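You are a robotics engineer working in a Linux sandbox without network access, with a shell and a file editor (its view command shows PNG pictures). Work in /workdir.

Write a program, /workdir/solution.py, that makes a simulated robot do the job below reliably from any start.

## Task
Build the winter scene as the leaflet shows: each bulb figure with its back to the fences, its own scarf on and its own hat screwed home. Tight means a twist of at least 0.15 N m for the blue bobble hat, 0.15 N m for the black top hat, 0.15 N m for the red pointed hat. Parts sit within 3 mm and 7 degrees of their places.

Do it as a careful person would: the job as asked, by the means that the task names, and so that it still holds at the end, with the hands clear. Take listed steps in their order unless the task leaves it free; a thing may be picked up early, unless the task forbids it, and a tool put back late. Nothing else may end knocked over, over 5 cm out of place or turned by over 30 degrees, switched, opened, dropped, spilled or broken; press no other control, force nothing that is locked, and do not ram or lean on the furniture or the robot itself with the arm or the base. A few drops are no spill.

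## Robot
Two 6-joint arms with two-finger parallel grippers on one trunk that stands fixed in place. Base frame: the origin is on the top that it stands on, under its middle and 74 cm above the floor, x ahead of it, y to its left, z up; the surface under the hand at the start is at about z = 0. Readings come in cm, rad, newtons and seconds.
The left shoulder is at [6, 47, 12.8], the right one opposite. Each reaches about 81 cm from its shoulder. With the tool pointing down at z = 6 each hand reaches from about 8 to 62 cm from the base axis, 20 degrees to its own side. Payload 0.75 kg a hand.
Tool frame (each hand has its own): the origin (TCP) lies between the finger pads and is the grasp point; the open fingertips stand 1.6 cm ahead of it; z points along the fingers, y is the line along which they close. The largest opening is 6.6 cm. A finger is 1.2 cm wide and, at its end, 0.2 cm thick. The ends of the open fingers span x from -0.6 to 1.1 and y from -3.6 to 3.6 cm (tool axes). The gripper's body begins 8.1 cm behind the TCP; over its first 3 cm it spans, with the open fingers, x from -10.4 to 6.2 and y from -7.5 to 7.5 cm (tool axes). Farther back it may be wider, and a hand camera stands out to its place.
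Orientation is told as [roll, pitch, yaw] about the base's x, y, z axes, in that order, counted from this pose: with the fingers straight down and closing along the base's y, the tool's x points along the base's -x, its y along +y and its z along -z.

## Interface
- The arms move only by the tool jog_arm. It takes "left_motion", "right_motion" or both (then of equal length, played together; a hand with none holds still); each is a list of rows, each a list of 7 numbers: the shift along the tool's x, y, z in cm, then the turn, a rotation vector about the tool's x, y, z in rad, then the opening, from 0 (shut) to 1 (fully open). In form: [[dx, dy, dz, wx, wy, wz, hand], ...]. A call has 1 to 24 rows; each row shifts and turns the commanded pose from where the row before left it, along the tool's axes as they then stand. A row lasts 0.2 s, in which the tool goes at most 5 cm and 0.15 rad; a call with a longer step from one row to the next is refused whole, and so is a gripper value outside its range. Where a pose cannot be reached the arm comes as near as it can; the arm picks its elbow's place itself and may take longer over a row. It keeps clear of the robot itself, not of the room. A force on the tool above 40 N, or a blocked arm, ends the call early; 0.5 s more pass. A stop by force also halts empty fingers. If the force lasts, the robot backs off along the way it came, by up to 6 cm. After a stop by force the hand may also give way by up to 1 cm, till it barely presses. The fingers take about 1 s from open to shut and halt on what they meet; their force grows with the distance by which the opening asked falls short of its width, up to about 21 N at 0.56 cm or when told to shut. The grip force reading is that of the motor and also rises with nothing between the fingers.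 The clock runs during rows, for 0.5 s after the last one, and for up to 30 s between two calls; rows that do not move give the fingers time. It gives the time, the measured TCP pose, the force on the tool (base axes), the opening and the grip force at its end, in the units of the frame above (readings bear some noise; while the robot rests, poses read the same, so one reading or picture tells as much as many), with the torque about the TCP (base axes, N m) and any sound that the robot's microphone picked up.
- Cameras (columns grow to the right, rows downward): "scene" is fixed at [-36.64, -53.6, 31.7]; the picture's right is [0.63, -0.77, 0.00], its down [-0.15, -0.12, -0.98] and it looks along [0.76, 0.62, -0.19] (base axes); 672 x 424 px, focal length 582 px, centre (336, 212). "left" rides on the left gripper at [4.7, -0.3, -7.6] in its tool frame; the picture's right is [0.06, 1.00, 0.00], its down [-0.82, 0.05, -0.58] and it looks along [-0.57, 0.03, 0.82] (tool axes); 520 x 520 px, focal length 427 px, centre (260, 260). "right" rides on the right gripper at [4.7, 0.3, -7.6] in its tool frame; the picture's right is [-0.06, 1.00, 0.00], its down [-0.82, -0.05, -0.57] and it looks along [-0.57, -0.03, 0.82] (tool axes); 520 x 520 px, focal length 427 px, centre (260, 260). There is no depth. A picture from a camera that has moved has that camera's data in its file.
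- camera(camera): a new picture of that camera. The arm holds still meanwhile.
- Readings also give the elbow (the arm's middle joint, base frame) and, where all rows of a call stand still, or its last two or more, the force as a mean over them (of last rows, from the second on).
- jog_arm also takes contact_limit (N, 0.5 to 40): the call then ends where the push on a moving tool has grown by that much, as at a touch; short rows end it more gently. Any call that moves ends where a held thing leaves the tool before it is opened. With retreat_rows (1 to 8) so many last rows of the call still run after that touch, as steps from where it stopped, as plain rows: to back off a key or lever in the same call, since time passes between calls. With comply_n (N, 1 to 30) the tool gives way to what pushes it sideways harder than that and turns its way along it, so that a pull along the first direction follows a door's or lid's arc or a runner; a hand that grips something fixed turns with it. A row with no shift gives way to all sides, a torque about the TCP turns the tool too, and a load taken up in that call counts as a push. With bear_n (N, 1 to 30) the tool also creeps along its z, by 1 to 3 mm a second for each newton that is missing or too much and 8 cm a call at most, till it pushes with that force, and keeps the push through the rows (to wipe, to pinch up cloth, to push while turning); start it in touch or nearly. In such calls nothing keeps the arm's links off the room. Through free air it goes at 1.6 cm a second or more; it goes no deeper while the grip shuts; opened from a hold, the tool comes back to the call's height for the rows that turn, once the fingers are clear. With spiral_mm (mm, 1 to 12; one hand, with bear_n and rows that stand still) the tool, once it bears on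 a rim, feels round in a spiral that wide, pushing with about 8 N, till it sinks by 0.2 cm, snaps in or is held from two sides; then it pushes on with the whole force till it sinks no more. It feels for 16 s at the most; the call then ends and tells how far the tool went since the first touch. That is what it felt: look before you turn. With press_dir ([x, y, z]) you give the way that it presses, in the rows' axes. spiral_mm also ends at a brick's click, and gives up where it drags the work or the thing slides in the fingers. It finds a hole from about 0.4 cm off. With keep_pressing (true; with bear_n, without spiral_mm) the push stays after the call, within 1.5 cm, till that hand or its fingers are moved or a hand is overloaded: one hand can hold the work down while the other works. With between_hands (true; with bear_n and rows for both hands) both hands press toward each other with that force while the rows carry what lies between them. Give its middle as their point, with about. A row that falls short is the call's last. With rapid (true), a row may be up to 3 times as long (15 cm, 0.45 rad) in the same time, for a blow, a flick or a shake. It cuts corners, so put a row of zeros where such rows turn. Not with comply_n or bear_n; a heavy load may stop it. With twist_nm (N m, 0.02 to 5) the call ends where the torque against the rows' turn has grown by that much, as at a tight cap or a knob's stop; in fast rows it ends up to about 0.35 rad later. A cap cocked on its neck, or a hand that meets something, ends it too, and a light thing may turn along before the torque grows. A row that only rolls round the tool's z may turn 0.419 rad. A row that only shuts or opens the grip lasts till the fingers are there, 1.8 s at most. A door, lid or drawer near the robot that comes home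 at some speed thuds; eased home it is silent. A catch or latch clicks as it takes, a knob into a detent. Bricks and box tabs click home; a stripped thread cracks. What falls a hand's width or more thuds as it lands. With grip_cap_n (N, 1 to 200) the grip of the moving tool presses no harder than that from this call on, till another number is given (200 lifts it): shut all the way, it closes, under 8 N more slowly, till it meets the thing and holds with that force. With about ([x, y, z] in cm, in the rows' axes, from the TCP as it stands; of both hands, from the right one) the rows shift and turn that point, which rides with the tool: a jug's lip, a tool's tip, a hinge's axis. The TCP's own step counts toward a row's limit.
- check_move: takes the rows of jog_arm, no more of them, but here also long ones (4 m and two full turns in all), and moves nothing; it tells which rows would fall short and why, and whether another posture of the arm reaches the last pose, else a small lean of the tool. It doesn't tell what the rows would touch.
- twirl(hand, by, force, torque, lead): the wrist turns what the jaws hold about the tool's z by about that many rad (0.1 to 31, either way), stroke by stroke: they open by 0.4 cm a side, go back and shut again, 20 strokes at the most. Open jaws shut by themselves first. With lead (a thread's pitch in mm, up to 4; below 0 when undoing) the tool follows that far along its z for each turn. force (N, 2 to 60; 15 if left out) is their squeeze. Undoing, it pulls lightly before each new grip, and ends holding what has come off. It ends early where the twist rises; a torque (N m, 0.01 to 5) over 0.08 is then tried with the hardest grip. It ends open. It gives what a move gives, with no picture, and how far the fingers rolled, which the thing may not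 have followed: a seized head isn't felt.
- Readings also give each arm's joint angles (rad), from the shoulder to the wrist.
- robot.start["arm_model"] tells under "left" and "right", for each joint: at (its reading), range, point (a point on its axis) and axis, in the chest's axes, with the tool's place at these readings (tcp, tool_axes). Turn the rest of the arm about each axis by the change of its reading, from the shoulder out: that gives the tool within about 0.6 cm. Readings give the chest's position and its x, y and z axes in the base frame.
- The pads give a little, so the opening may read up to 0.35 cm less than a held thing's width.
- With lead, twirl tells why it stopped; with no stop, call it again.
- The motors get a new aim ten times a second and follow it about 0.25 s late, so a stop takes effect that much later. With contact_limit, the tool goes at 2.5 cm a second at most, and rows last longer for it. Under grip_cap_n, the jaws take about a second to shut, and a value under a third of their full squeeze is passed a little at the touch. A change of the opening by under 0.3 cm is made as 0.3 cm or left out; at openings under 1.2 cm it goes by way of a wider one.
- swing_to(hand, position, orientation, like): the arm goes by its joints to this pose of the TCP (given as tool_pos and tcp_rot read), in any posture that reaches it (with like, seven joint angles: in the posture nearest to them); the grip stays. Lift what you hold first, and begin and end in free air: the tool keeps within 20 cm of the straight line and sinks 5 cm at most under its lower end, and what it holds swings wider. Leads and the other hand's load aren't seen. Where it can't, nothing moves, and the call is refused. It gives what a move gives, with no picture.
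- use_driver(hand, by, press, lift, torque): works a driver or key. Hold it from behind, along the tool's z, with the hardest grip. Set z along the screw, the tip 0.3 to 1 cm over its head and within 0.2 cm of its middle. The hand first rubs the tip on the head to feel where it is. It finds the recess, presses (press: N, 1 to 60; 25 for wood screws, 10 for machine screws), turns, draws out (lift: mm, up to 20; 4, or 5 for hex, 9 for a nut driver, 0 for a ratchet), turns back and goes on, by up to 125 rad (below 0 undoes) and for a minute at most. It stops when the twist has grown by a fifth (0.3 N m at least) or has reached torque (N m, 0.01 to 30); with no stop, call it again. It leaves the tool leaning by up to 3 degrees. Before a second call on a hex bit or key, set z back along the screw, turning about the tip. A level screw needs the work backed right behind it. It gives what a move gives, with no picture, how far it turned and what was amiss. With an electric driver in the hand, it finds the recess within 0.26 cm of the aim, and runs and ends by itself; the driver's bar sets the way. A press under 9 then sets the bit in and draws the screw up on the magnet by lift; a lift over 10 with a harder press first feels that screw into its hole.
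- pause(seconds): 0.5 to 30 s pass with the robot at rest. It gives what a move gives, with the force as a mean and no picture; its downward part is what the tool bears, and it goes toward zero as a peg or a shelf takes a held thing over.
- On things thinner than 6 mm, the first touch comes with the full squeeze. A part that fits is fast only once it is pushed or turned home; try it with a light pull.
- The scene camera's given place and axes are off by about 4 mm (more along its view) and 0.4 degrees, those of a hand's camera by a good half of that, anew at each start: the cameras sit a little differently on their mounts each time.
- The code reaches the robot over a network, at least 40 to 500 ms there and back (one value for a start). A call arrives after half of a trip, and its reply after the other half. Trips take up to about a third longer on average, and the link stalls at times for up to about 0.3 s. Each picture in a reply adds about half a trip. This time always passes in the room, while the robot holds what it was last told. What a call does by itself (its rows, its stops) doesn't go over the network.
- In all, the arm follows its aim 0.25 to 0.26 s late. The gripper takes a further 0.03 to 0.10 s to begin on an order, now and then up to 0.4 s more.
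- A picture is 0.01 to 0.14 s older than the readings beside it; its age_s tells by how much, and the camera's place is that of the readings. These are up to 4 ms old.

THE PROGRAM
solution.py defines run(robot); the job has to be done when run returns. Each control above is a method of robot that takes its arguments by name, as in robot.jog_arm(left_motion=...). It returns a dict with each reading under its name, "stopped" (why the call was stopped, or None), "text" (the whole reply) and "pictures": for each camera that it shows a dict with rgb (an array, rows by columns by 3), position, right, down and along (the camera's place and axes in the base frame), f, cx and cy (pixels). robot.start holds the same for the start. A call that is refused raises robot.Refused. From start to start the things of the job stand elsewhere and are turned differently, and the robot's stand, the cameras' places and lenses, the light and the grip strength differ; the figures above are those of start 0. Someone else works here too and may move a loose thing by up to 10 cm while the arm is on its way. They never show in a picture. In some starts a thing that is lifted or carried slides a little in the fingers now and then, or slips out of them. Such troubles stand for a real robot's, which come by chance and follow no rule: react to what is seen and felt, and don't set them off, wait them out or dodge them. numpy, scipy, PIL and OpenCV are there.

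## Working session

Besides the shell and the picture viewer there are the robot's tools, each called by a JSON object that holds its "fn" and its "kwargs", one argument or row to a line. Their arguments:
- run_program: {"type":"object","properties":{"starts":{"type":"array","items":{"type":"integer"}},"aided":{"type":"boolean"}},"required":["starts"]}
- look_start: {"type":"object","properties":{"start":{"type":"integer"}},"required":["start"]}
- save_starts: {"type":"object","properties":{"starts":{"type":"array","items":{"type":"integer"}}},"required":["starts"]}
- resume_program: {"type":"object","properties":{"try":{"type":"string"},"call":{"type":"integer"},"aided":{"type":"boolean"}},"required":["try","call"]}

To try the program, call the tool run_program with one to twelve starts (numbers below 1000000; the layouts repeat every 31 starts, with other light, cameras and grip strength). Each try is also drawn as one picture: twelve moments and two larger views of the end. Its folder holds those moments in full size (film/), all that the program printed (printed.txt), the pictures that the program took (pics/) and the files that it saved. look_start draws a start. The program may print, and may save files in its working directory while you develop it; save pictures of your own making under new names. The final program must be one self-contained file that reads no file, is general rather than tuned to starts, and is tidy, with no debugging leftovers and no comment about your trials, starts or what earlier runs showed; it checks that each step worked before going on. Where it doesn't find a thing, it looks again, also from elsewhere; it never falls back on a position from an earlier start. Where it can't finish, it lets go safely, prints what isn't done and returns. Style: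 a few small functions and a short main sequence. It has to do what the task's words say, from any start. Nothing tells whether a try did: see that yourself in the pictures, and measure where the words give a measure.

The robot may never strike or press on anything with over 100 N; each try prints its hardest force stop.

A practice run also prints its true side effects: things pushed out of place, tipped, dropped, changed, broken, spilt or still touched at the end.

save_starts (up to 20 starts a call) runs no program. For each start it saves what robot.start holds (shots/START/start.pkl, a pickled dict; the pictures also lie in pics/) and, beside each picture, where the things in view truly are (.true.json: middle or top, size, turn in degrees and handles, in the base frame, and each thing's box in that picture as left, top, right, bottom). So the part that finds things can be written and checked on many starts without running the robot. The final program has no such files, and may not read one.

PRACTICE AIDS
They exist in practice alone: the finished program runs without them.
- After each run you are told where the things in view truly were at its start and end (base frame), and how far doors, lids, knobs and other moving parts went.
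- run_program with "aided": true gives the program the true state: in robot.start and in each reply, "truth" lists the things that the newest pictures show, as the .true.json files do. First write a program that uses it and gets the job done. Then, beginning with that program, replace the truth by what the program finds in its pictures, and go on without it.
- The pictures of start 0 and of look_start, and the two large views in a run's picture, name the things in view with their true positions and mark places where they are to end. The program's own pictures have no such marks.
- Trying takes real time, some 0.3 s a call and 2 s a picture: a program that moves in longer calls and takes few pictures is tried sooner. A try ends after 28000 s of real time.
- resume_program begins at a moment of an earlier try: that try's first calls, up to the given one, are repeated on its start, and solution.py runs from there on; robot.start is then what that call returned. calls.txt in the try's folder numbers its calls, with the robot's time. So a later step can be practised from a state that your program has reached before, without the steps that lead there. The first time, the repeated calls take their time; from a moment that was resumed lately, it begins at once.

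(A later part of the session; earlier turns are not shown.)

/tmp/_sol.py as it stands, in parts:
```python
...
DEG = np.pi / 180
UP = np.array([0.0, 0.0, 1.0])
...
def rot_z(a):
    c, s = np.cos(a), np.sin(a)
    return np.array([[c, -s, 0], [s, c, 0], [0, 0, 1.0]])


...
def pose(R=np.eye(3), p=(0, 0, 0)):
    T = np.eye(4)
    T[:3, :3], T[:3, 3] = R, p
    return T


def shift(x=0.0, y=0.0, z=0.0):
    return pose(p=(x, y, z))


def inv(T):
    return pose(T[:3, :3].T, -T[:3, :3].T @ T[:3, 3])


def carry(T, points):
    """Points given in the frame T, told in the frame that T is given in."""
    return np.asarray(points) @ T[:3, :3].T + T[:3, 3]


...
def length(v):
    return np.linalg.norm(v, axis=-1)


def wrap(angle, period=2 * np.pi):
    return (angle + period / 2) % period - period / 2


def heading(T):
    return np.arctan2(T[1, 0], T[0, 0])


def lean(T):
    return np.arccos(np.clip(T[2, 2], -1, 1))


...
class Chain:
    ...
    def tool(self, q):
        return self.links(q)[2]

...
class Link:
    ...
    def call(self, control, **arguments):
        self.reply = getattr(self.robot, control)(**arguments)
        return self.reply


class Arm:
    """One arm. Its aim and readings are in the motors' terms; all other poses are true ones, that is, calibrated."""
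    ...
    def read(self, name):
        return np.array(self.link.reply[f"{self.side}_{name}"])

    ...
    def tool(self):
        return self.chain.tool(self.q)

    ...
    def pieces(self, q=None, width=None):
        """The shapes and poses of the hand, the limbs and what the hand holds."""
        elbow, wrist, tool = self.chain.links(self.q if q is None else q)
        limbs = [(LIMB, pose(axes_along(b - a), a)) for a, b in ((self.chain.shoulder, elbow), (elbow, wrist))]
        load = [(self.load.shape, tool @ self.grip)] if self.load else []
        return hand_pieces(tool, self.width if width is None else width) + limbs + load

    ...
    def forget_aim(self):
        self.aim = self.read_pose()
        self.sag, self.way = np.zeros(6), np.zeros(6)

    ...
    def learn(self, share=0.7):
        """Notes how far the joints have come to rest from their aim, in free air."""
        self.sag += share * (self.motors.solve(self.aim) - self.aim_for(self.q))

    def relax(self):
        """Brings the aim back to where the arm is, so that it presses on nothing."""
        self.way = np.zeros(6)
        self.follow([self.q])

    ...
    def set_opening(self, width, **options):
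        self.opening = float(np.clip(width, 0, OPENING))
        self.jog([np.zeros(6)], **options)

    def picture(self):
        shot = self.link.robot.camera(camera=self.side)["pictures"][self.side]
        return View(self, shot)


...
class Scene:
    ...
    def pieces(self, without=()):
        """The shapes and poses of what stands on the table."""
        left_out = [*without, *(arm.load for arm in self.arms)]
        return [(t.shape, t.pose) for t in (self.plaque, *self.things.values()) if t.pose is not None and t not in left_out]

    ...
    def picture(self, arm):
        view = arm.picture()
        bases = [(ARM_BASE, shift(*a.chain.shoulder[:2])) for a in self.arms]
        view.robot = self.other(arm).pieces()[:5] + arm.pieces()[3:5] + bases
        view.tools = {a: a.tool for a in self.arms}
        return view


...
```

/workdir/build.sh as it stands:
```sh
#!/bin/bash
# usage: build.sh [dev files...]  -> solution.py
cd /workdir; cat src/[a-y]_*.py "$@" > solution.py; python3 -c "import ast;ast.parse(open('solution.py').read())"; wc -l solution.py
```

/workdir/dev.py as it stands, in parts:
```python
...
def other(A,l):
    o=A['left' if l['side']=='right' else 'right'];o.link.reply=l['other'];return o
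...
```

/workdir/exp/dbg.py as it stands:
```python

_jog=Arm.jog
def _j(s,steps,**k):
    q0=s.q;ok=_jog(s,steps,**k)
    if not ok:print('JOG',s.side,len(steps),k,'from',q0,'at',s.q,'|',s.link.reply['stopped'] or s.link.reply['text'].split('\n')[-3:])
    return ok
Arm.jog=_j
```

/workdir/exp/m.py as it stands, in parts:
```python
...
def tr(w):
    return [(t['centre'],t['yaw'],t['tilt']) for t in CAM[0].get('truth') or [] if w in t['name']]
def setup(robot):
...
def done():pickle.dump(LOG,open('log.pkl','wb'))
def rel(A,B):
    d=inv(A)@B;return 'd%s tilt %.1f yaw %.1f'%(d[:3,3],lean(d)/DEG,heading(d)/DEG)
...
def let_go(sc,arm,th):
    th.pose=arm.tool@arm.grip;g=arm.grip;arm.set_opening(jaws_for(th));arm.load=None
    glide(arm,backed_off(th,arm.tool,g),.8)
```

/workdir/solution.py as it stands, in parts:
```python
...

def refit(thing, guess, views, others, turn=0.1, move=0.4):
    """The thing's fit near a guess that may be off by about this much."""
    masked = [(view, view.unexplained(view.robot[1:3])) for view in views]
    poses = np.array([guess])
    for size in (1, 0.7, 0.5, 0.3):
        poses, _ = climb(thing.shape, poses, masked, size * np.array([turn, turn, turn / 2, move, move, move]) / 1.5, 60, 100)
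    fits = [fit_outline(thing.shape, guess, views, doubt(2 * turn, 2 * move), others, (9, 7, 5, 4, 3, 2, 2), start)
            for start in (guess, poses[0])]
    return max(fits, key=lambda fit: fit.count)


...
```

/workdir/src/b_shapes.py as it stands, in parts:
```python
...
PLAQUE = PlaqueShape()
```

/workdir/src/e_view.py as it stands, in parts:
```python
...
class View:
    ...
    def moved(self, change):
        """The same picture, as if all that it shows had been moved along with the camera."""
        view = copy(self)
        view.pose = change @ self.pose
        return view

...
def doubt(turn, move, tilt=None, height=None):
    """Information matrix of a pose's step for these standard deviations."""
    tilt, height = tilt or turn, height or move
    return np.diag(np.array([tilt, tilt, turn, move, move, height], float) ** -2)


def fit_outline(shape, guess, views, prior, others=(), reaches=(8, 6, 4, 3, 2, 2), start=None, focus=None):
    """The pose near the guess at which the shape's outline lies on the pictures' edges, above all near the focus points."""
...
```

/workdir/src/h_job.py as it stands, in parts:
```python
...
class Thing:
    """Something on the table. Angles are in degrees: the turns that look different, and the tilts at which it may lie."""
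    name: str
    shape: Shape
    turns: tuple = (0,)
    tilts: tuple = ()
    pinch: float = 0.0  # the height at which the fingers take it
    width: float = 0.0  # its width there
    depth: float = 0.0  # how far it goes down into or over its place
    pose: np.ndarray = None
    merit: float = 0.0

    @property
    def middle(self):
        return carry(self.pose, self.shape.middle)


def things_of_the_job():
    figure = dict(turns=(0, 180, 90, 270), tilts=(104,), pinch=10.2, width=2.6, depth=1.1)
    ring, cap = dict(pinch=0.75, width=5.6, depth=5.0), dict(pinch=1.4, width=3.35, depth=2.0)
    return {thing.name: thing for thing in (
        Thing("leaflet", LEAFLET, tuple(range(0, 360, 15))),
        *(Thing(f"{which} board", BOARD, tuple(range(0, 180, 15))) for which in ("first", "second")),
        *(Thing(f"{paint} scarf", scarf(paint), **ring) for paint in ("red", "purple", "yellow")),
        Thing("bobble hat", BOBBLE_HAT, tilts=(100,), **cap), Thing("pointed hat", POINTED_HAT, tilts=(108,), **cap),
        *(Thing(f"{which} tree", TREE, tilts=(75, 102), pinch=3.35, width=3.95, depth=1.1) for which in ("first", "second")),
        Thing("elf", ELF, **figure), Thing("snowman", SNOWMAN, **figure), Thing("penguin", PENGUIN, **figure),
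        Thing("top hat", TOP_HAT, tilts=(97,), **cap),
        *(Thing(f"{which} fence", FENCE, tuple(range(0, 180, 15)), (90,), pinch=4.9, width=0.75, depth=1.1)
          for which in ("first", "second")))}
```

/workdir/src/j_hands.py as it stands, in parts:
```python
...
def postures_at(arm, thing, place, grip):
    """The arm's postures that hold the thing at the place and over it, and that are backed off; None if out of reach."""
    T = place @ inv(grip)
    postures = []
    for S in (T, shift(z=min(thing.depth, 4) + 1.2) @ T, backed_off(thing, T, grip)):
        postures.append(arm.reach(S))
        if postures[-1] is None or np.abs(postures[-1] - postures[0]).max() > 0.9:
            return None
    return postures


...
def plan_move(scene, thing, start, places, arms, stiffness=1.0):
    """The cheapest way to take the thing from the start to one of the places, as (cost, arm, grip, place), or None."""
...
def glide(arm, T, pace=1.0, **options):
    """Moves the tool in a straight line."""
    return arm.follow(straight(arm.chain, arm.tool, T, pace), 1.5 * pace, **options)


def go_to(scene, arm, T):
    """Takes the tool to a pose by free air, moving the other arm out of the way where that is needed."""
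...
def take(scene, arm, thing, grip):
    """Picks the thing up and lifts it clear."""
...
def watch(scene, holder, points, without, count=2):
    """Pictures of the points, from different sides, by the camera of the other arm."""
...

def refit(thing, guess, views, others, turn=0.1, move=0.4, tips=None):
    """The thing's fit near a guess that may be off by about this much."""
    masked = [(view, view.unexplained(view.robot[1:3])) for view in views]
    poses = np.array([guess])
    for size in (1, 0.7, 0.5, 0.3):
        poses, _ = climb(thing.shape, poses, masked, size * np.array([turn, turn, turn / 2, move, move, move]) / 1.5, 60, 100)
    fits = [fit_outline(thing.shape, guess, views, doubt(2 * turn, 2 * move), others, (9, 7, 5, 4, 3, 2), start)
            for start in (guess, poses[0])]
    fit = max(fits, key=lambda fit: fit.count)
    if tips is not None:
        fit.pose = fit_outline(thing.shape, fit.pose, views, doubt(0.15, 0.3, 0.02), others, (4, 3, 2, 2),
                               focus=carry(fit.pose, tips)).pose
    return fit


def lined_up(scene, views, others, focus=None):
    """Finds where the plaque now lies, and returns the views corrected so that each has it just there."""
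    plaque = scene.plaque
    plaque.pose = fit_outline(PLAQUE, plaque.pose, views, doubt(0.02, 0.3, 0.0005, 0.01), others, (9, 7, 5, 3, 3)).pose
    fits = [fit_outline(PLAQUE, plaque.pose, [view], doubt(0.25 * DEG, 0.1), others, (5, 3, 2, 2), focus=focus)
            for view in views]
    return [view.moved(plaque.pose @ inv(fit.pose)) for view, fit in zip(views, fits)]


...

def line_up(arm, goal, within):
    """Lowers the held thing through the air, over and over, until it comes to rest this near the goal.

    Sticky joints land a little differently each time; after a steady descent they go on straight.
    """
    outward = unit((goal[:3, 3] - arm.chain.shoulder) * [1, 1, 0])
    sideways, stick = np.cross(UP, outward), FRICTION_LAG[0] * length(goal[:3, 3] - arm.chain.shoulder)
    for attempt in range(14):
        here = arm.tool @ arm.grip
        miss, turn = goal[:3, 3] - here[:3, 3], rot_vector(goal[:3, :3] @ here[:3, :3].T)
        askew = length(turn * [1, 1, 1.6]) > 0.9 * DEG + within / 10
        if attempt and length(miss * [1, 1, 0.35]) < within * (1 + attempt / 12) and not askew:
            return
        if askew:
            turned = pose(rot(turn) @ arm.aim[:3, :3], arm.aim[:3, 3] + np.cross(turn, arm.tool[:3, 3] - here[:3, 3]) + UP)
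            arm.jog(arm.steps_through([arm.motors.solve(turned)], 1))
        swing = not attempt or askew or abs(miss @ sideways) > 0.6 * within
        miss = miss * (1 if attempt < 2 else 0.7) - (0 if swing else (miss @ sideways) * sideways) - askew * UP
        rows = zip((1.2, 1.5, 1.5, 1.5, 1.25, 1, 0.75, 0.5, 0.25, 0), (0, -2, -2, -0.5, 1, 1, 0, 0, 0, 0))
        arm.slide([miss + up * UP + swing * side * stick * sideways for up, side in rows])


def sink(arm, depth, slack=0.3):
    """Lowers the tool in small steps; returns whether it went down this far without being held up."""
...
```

View /workdir/start0/pics/000_scene.png

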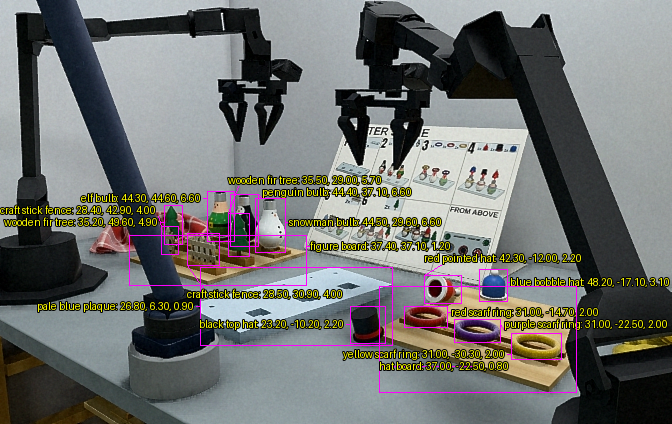

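```bash
cd /workdir && grep -l spiral exp/*.py runs/*/*.py runs/*/calls.txt 2>/dev/null; grep -n "spiral\|twirl" exp/*.py | cut -c1-260; ls runs; ls runs/028_start1; cat runs/028_start1/out.txt | cut -c1-200 | head -70
```

```text
runs/025_start1/solution.py
runs/025_start3/solution.py
exp/m1.py:40:            r=sc.link.call('twirl',hand=arm.side,by=3.2,force=20,torque=.2,lead=3);print(r['text'].split('\n')[-4:],r['stopped'],arm.width,10*now()[:3,3]);show(sc,name);print('  ',tr('bulb'))
002_start1
004_start0
011_start13
012_start13
013_start13
014_start0
014_start6
015_start0
015_start6
016_start6
017_start1
017_start12
017_start14
017_start15
017_start16
017_start2
017_start3
017_start4
017_start5
017_start6
017_start7
017_start8
018_start1
018_start3
019_start1
020_start1
021_start1
022_start1
023_start1
024_start1
025_start1
025_start3
026_start1
027_start1
028_start1
cal.pkl
calls.txt
film
film.png
log.pkl
out.txt
pics
printed.txt
solution.py
start.pkl
G [0.21 0.25] -0.25751234937741185
penguin left 0.03 pitch 0 0.0s
 grip 2.44 d[-0.09 -0.1   0.07] tilt 0.6 yaw 0.6
 views [(0, array([ -3., -19.,  17.])), (1, array([ 18., -15.,  11.])), (2, array([ 5., -1., 19.]))] fit 245 0.67 d[ 0.   -0.37  0.07] tilt 1.2 yaw 3.1 | plaque d[-0.04 -0.01  0.  ] tilt 0.0 yaw -0.0
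  truth err [-0.18 -0.5  -1.19] yaw 3.5 tilt 0 1.1
    shot [-1.85  0.59  9.  ] 0.7 0.5 2.3
    shot [-0.16 -0.59 -0.31] 0.5 0.6 0.9
    shot [ 0.06 -0.12  1.59] 0.5 0.6 0.7
    sink [-0.28  0.28  0.7 ] 0.6 0.6 1.9
    sink [-0.05 -0.12 -0.72] 0.5 0.7 1.8
    sink [-0.24  0.07 -0.8 ] 0.6 0.7 4.2
  BLOCKED [3, 4, 5] d[-0.21  0.12 -0.03] tilt 1.8 yaw 1.4 by reading d[-0.16  0.02 -0.04] tilt 0.8 yaw 0.6 plaque d[0.02 0.01 0.01] tilt 0.0 yaw 0.0
    shot [-0.56 -0.43  9.88] 0.5 0.7 0.6
 views [(6, array([-15., -13.,  17.])), (7, array([ 18., -14.,  12.])), (8, array([ 4., -1., 19.]))] fit 257 0.66 d[-0.01  0.03 -0.06] tilt 0.9 yaw 1.8 | plaque d[-0.01 -0.01 -0.01] tilt 0.0 yaw -0.0
  truth err [-0.02 -0.7  -0.23] yaw 0.5 tilt 1 1.4
    shot [-1.05  1.53  7.9 ] 0.9 -0.2 1.4
    shot [ 0.3  -0.01 -0.61] 0.7 -0.2 1.7
    shot [ 0.52 -0.03  0.59] 0.7 -0.2 1.1
    shot [ 1.32 -0.1   0.48] 0.6 -0.3 0.8
    shot [-0.16  0.65  2.91] 0.8 -0.2 2.5
    shot [0.3  0.03 0.89] 0.7 -0.2 1.9
    sink [ 0.78 -0.56 -1.51] 0.6 -0.3 2.3
    sink [-0.03  0.03 -1.61] 0.7 -0.3 0.7
    sink [ 0.55 -0.36 -4.4 ] 0.7 -0.2 1.4
    sink [ -0.1    0.32 -11.27] 1.0 -0.2 7.2
 home [ -0.1    0.32 -11.27] [ 2.1 -4.9  7.2] 2.44
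  truth [([33.7, 3.1, 6.5], 168.0, 0)] [([24.3, 2.2, 0.9], 169.0, 0)]
 goal [33.69  3.22  6.43] 5.4s
snowman left 0.21 pitch 0 0.2s
 grip 2.44 d[-0.05 -0.01 -0.02] tilt 0.2 yaw -0.0
 views [(10, array([ 17., -15.,  11.])), (11, array([-12., -22.,  20.])), (12, array([ 5., -1., 19.]))] fit 276 0.72 d[-0.14 -0.14 -0.26] tilt 1.0 yaw 0.6 | plaque d[0.   0.01 0.  ] tilt 0.0 yaw -0.0
  truth err [-0.04  0.5  -0.43] yaw 0.7 tilt 1 1.3
    shot [-0.09 -0.54  0.27] 0.5 0.1 2.4
    shot [-0.23  0.87  2.65] 0.3 0.1 1.9
    shot [-0.36 -0.12  2.26] 0.4 0.1 1.7
    sink [ 0.05 -0.78 -0.44] 0.4 0.1 1.6
    sink [-0.2   0.25 -0.93] 0.3 0.1 2.0
    sink [-0.2   0.25 -1.23] 0.3 0.1 6.9
    sink [-0.42  0.33 -3.91] 0.4 0.0 2.4
    sink [ -1.03   0.56 -11.19] 0.5 -0.0 8.8
 home [ -1.03   0.56 -11.19] [ 1.6 -2.8  8.8] 2.44
  truth [([24.9, 4.9, 6.5], 168.0, 0)] [([24.3, 2.2, 0.9], 169.0, 0)]
 goal [24.86  4.93  6.44] 2.4s
```

```bash
cd /workdir && python3 - <<'E'
import re
p='src/h_job.py';s=open(p).read()
s=s.replace('''    pose: np.ndarray = None
''','''    tips: tuple = ((0, 0, 0.3),)  # the points that have to meet their place first
    pose: np.ndarray = None
''')
s=s.replace('''pinch=4.9, width=0.75, depth=1.1)
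''','''pinch=4.9, width=0.75, depth=1.1,
                tips=((-3, 0, 0.3), (3, 0, 0.3)))
''')
s=s.replace("depth=5.0), dict(pinch=1.4, width=3.35, depth=2.0)","depth=5.0), dict(pinch=1.4, width=3.35, depth=1.5)")
open(p,'w').write(s)
p='src/j_hands.py';s=open(p).read()
a=s.index('def lined_up');b=s.index('def line_up(')
s=s[:a]+'''def lined_up(base, views, others, focus):
    """Finds where the plaque or a figure now stands, and returns the views corrected so that each has it just there."""
    upright = doubt(0.02, 0.3, 0.0005, 0.01) if base.shape is PLAQUE else doubt(0.01, 0.15, 0.004, 0.02)
    base.pose = fit_outline(base.shape, base.pose, views, upright, others, (9, 7, 5, 3, 3)).pose
    fits = [fit_outline(base.shape, base.pose, [view], doubt(0.25 * DEG, 0.1), others, (5, 3, 2, 2), focus=focus)
            for view in views]
    return [view.moved(base.pose @ inv(fit.pose)) for view, fit in zip(views, fits)]


def sight_load(scene, arm, base):
    """Measures how the held thing lies in the fingers, as seen against the base that it is to go into or onto."""
    thing, T = arm.load, arm.tool @ arm.grip
    points = np.r_[carry(T, thing.shape.points[::len(thing.shape.points) // 12]), [T[:3, 3] - UP] * 6]
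    views = watch(scene, arm, points, [thing, base]) + [scene.picture(arm)]
    others = scene.pieces([scene.plaque, base])
    views = lined_up(base, views, others + [(thing.shape, T)], carry(T, thing.tips) - UP)
    views = [view.moved(arm.tool @ inv(view.tools[arm])) for view in views]
    fit = refit(thing, arm.tool @ arm.grip, views, others + [(base.shape, base.pose)] * (base is not scene.plaque))
    arm.grip = inv(arm.tool) @ fit.pose
    return fit, views


'''+s[b:]
s=s.replace("def refit(thing, guess, views, others, turn=0.1, move=0.4, tips=None):","def refit(thing, guess, views, others, turn=0.1, move=0.4):")
s=s.replace('''    if tips is not None:
        fit.pose = fit_outline(thing.shape, fit.pose, views, doubt(0.15, 0.3, 0.02), others, (4, 3, 2, 2),
                               focus=carry(fit.pose, tips)).pose
''','''    fit.pose = fit_outline(thing.shape, fit.pose, views, doubt(0.15, 0.3, 0.004), others, (4, 3, 2, 2),
                           focus=carry(fit.pose, thing.tips)).pose
''')
s=s.replace("shift(z=min(thing.depth, 4) + 1.2) @ T","shift(z=thing.depth + (1.0 if thing.depth > 3 else 1.8)) @ T")
open(p,'w').write(s)
E
cat > exp/m1.py <<'E'
DIAG=0;SPIRAL=0
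_slide=Arm.slide
def slide(s,o,**k):
    r=_slide(s,o,**k)
    if s.load and getattr(s,'ref',None) is not None:
        d=inv(s.ref)@s.tool@s.grip;print('    ' +('shot' if len(o)>4 else 'sink'),10*d[:3,3],'%.1f %.1f'%(lean(d)/DEG,heading(d)/DEG),s.read('force')[2])
    return r
Arm.slide=slide
def show(sc,name):
    sc.picture(sc.last);print('  truth',tr(name),tr('plaque'))
def insert(sc,name,spots,turns,z=1.8,within=.045,press=.4,base=None,off=0):
    th=sc.things[name];t0=time.process_time();sc.tag=name;base=sc.things[base] if base else sc.plaque
    if th.tilt>30:print(name,'lies');return
    goals=lambda:[base.pose@pose(rot_z(a*DEG),(*s,z)) for s in spots for a in turns]
    plan=plan_move(sc,th,th.pose,[g@shift(z=-th.depth) for g in goals()],sc.arms)
    if plan is None:print(name,'no plan');return
    cost,arm,grip,goal=plan;print(name,arm.side,round(cost,2),'pitch %.0f'%(180-lean(grip)/DEG),'%.1fs'%(time.process_time()-t0));on=inv(base.pose)@goal@shift(z=th.depth)
    arm.ref=None;sc.last=sc.other(arm);take(sc,arm,th,grip);print(' grip',arm.width,rel(inv(grip),inv(arm.grip)))
    if abs(arm.width-th.width)>.5:arm.load=None;th.pose=None;arm.set_opening(6.6);print(' LOST');return
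    G=lambda z:base.pose@on@shift(z=z);T=lambda z:G(z)@inv(arm.grip);now=lambda:inv(G(0))@arm.tool@arm.grip
    ring='scarf' in name
    go_to(sc,arm,T(1 if ring else 1.8));glide(arm,T(.7 if ring else 1),.4,still=1);arm.learn()
    for rnd in range(4):
        g0=arm.tool@arm.grip;p0=base.pose
        f,V=sight_load(sc,arm,base);arm.ref=G(0)
        print(' views',[(v.n,(v.eye-g0[:3,3]).round(0)) for v in V],'fit',f.count,round(f.support,2),rel(g0,f.pose),'| base',rel(p0,base.pose))
        try:
            tt=min(tr(name.split()[-1]),key=lambda t:length(carry(sc.G,t[0])-f.pose[:3,3]));tp=tr(base.name)[0];Pt=pose(rot_z(tp[1]*DEG),tp[0])@shift(*-base.shape.middle)
            print('  truth err',10*(carry(inv(base.pose)@f.pose,th.shape.middle)-carry(inv(Pt),tt[0])),'yaw %.1f'%wrap((heading(f.pose)-heading(base.pose))/DEG-tt[1]+tp[1],180),'tilt',tt[2],round(lean(f.pose)/DEG,1))
        except Exception as e:print('  no truth')
        if ring:
            for z in(.3,-1,-2.5):glide(arm,T(z),.5,still=1);arm.learn();print('  ring',10*now()[:3,3],arm.read('force'))
            break
        line_up(arm,G(.3)@shift(off*.7,off*.7),within)
        if SPIRAL:
            sink(arm,now()[2,3]+.3,.2)
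            if now()[2,3]>-.3:
                t=sc.link.reply['time_s'];r=sc.link.call('jog_arm',**{arm.side+'_motion':[[0]*7]*2},bear_n=10,spiral_mm=3,press_dir=list(map(float,-arm.tool[2,:3])));print('  SPIRAL %.1fs'%(r['time_s']-t),r['stopped'],r['text'].split('\n')[-3:],10*now()[:3,3],rel(G(0),arm.tool@arm.grip));arm.forget_aim();show(sc,name.split()[-1])
            if now()[2,3]<-.3:break
        elif sink(arm,now()[2,3]+.3,.45):break
        arm.slide([UP*k for k in(.5,1,1.5,2,2,2,1.6,1.3)])
    left=now()[2,3]+th.depth+press;arm.slide([-UP*left*k for k in np.linspace(0,1,2+int(abs(left)/.3))[1:]]);print(' home',10*now()[:3,3],arm.read('force'),arm.width)
    arm.ref=None;th.pose=G(-th.depth)
    if 'hat' in name:
        show(sc,name);arm.relax()
        for k in range(5):
            r=sc.link.call('twirl',hand=arm.side,by=3.2,force=20,torque=.2,lead=3);print(r['text'].split('\n')[-4:],r['stopped'],arm.width,10*now()[:3,3],rel(G(0),arm.tool@arm.grip));show(sc,name);print('  ',tr('bulb'))
        arm.forget_aim()
    else:arm.relax()
    let_go(sc,arm,th);th.pose=G(-th.depth);show(sc,name.split()[-1])
    print(' goal',carry(inv(sc.G)@th.pose,th.shape.middle),'%.1fs'%(time.process_time()-t0))
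def run(robot):
    sc=setup(robot);B=('penguin','snowman','elf')
    try:
        for k,n in enumerate(B):insert(sc,n,[PLAQUE.POCKETS[k]],(0,))
        for k,n in enumerate(('yellow','red','purple')):insert(sc,n+' scarf',[(0,0)],range(0,360,20),11.5,.15,.3,B[k])
        for k,n in enumerate(('bobble','top')):insert(sc,n+' hat',[(0,0)],range(0,360,20),11.5,.07,.5,B[k])
        global SPIRAL;SPIRAL=1
        insert(sc,'first fence',[(-4.7,5)],(0,180),off=.2);insert(sc,'second fence',[(4.7,5)],(0,180),off=.1)
        insert(sc,'first tree',[(-12.5,4)],range(0,360,20),off=.2);insert(sc,'second tree',[(12.5,4)],range(0,360,20),off=.25)
    finally:done()
E
./build.sh exp/dbg.py exp/m.py exp/m1.py
```

```text
1483 solution.py
```

{"fn": "run_program", "kwargs": {
  "starts": [1,3],
  "aided": true
}}

```text
start 1: the program crashed; ended at 264 s after 135 calls; force stops 0; side effects: snow scarf1 is still touched; picture: runs/029_start1/film.png
truly, at the start (base frame, cm): pale blue plaque middle [24.3, 2.2, 0.9], turned 169.0 degrees; penguin bulb middle [45.2, 33.8, 6.6], turned -91.0 degrees; yellow scarf ring middle [31.5, -35.9, 2.0], turned 90.0 degrees; snowman bulb middle [45.1, 26.3, 6.6], turned -1.0 degrees; red scarf ring middle [31.6, -20.3, 2.0], turned 90.0 degrees; elf bulb middle [50.8, 44.2, 6.6], turned 68.0 degrees; purple scarf ring middle [31.6, -28.1, 2.0], turned 90.0 degrees; wooden fir tree middle [38.2, 34.9, 5.7], turned -143.0 degrees; craft stick fence middle [29.4, 40.1, 4.0], turned -91.0 degrees; wooden fir tree middle [36.0, 26.0, 5.7], turned 89.0 degrees; craft stick fence middle [29.1, 28.1, 4.0], turned -91.0 degrees; blue bobble hat middle [45.9, -27.9, 3.1], turned 4.0 degrees; black top hat middle [46.5, -36.0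, 2.5], turned 86.0 degrees; red pointed hat middle [46.5, -14.9, 1.7], turned -51.0 degrees; hat board middle [37.6, -28.1, 0.8], turned -90.0 degrees; figure board middle [38.2, 33.9, 1.2], turned -91.0 degrees
truly, at the end (base frame, cm): pale blue plaque middle [24.3, 2.2, 0.9], turned 169.0 degrees; penguin bulb middle [33.6, 3.2, 6.5], turned 169.0 degrees; yellow scarf ring middle [33.6, 3.3, 7.4], turned -92.0 degrees; snowman bulb middle [24.8, 5.0, 6.5], turned 169.0 degrees; red scarf ring middle [25.0, 4.9, 12.9], turned 168.0 degrees; elf bulb middle [16.0, 6.7, 6.5], turned 170.0 degrees; purple scarf ring middle [31.6, -28.1, 2.0], turned 90.0 degrees; wooden fir tree middle [38.1, 34.9, 5.7], turned -143.0 degrees; wooden fir tree middle [36.0, 26.0, 5.7], turned 89.0 degrees; blue bobble hat middle [45.9, -27.9, 3.1], turned 4.0 degrees; black top hat middle [46.5, -36.0, 2.5], turned 86.0 degrees; red pointed hat middle [46.5, -14.9, 1.7], turned -51.0 degrees; figure board middle [38.2, 33.9, 1.2], turned -91.0 degrees; winter scene leaflet middle [63.0, 2.5, 13.3], turned -90.0 degrees; hat board middle [37.6, -28.1, 0.8], turned -90.0 degrees
Traceback (most recent call last):
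  File "solution.py", line 1478, in run
    for k,n in enumerate(('yellow','red','purple')):insert(sc,n+' scarf',[(0,0)],range(0,360,20),11.5,.15,.3,B[k])
                                                    ~~~~~~^^^^^^^^^^^^^^^^^^^^^^^^^^^^^^^^^^^^^^^^^^^^^^^^^^^^^^^^
  File "solution.py", line 1447, in insert
    f,V=sight_load(sc,arm,base);arm.ref=G(0)
        ~~~~~~~~~~^^^^^^^^^^^^^
  File "solution.py", line 1319, in sight_load
    views = watch(scene, arm, points, [thing, base]) + [scene.picture(arm)]
            ~~~~~^^^^^^^^^^^^^^^^^^^^^^^^^^^^^^^^^^^
  File "solution.py", line 1287, in watch
    view = look(scene, observer, points, (19, 24, 30, 38), 28 * DEG, views, without)
  File "solution.py", line 951, in look
    if travel(scene, arm, q):
       ~~~~~~^^^^^^^^^^^^^^^
  File "solution.py", line 908, in travel
    raise Trouble(f"the {arm.side} arm was stopped on its way")
<run_path>.Trouble: the left arm was stopped on its way

start 3: the program ran to its end; ended at 1008 s after 404 calls; force stops 0; side effects: none; picture: runs/029_start3/film.png
truly, at the start (base frame, cm): pale blue plaque middle [24.1, 12.6, 0.9], turned -7.0 degrees; penguin bulb middle [44.7, 37.3, 6.6], turned -92.0 degrees; yellow scarf ring middle [31.0, -30.3, 2.0], turned 90.0 degrees; snowman bulb middle [44.4, 29.8, 6.6], turned -2.0 degrees; red scarf ring middle [31.0, -14.7, 2.0], turned 90.0 degrees; elf bulb middle [45.0, 44.8, 6.6], turned -92.0 degrees; purple scarf ring middle [31.0, -22.5, 2.0], turned 90.0 degrees; wooden fir tree middle [36.0, 45.7, 5.7], turned 88.0 degrees; craft stick fence middle [29.0, 44.0, 4.0], turned -92.0 degrees; wooden fir tree middle [32.9, 27.2, 5.7], turned -120.0 degrees; craft stick fence middle [28.4, 32.0,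 4.0], turned -92.0 degrees; blue bobble hat middle [49.7, -29.8, 3.1], turned 16.0 degrees; black top hat middle [40.1, -29.9, 2.5], turned 3.0 degrees; red pointed hat middle [48.3, -14.0, 2.2], turned 66.0 degrees; hat board middle [37.0, -22.5, 0.8], turned -90.0 degrees; figure board middle [37.7, 37.6, 1.2], turned -92.0 degrees
truly, at the end (base frame, cm): pale blue plaque middle [24.1, 12.6, 0.9], turned -8.0 degrees; penguin bulb middle [14.7, 11.0, 6.5], turned -8.0 degrees; yellow scarf ring middle [14.8, 11.0, 7.4], turned -28.0 degrees; snowman bulb middle [26.8, 9.9, 6.1], turned -8.0 degrees; red scarf ring middle [27.7, 10.1, 6.8], turned 84.0 degrees; elf bulb middle [33.3, 8.4, 6.6], turned -8.0 degrees; purple scarf ring middle [33.2, 8.5, 7.6], turned 74.0 degrees; wooden fir tree middle [12.2, 18.2, 5.6], turned 71.0 degrees; craft stick fence middle [29.0, 44.0, 4.0], turned -92.0 degrees; wooden fir tree middle [32.6, 13.7, 4.4], turned 84.0 degrees; craft stick fence middle [29.3, 16.9, 3.9], turned 173.0 degrees; blue bobble hat middle [18.9, 16.3, 3.4], turned 60.0 degrees; black top hat middle [30.6, 10.1, 10.7], turned 125.0 degrees; red pointed hat middle [48.3, -14.0, 2.2], turned 66.0 degrees; winter scene leaflet middle [63.0, 7.5, 13.3], turned -90.0 degrees; figure board middle [37.7, 37.6, 1.2], turned -92.0 degrees
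```

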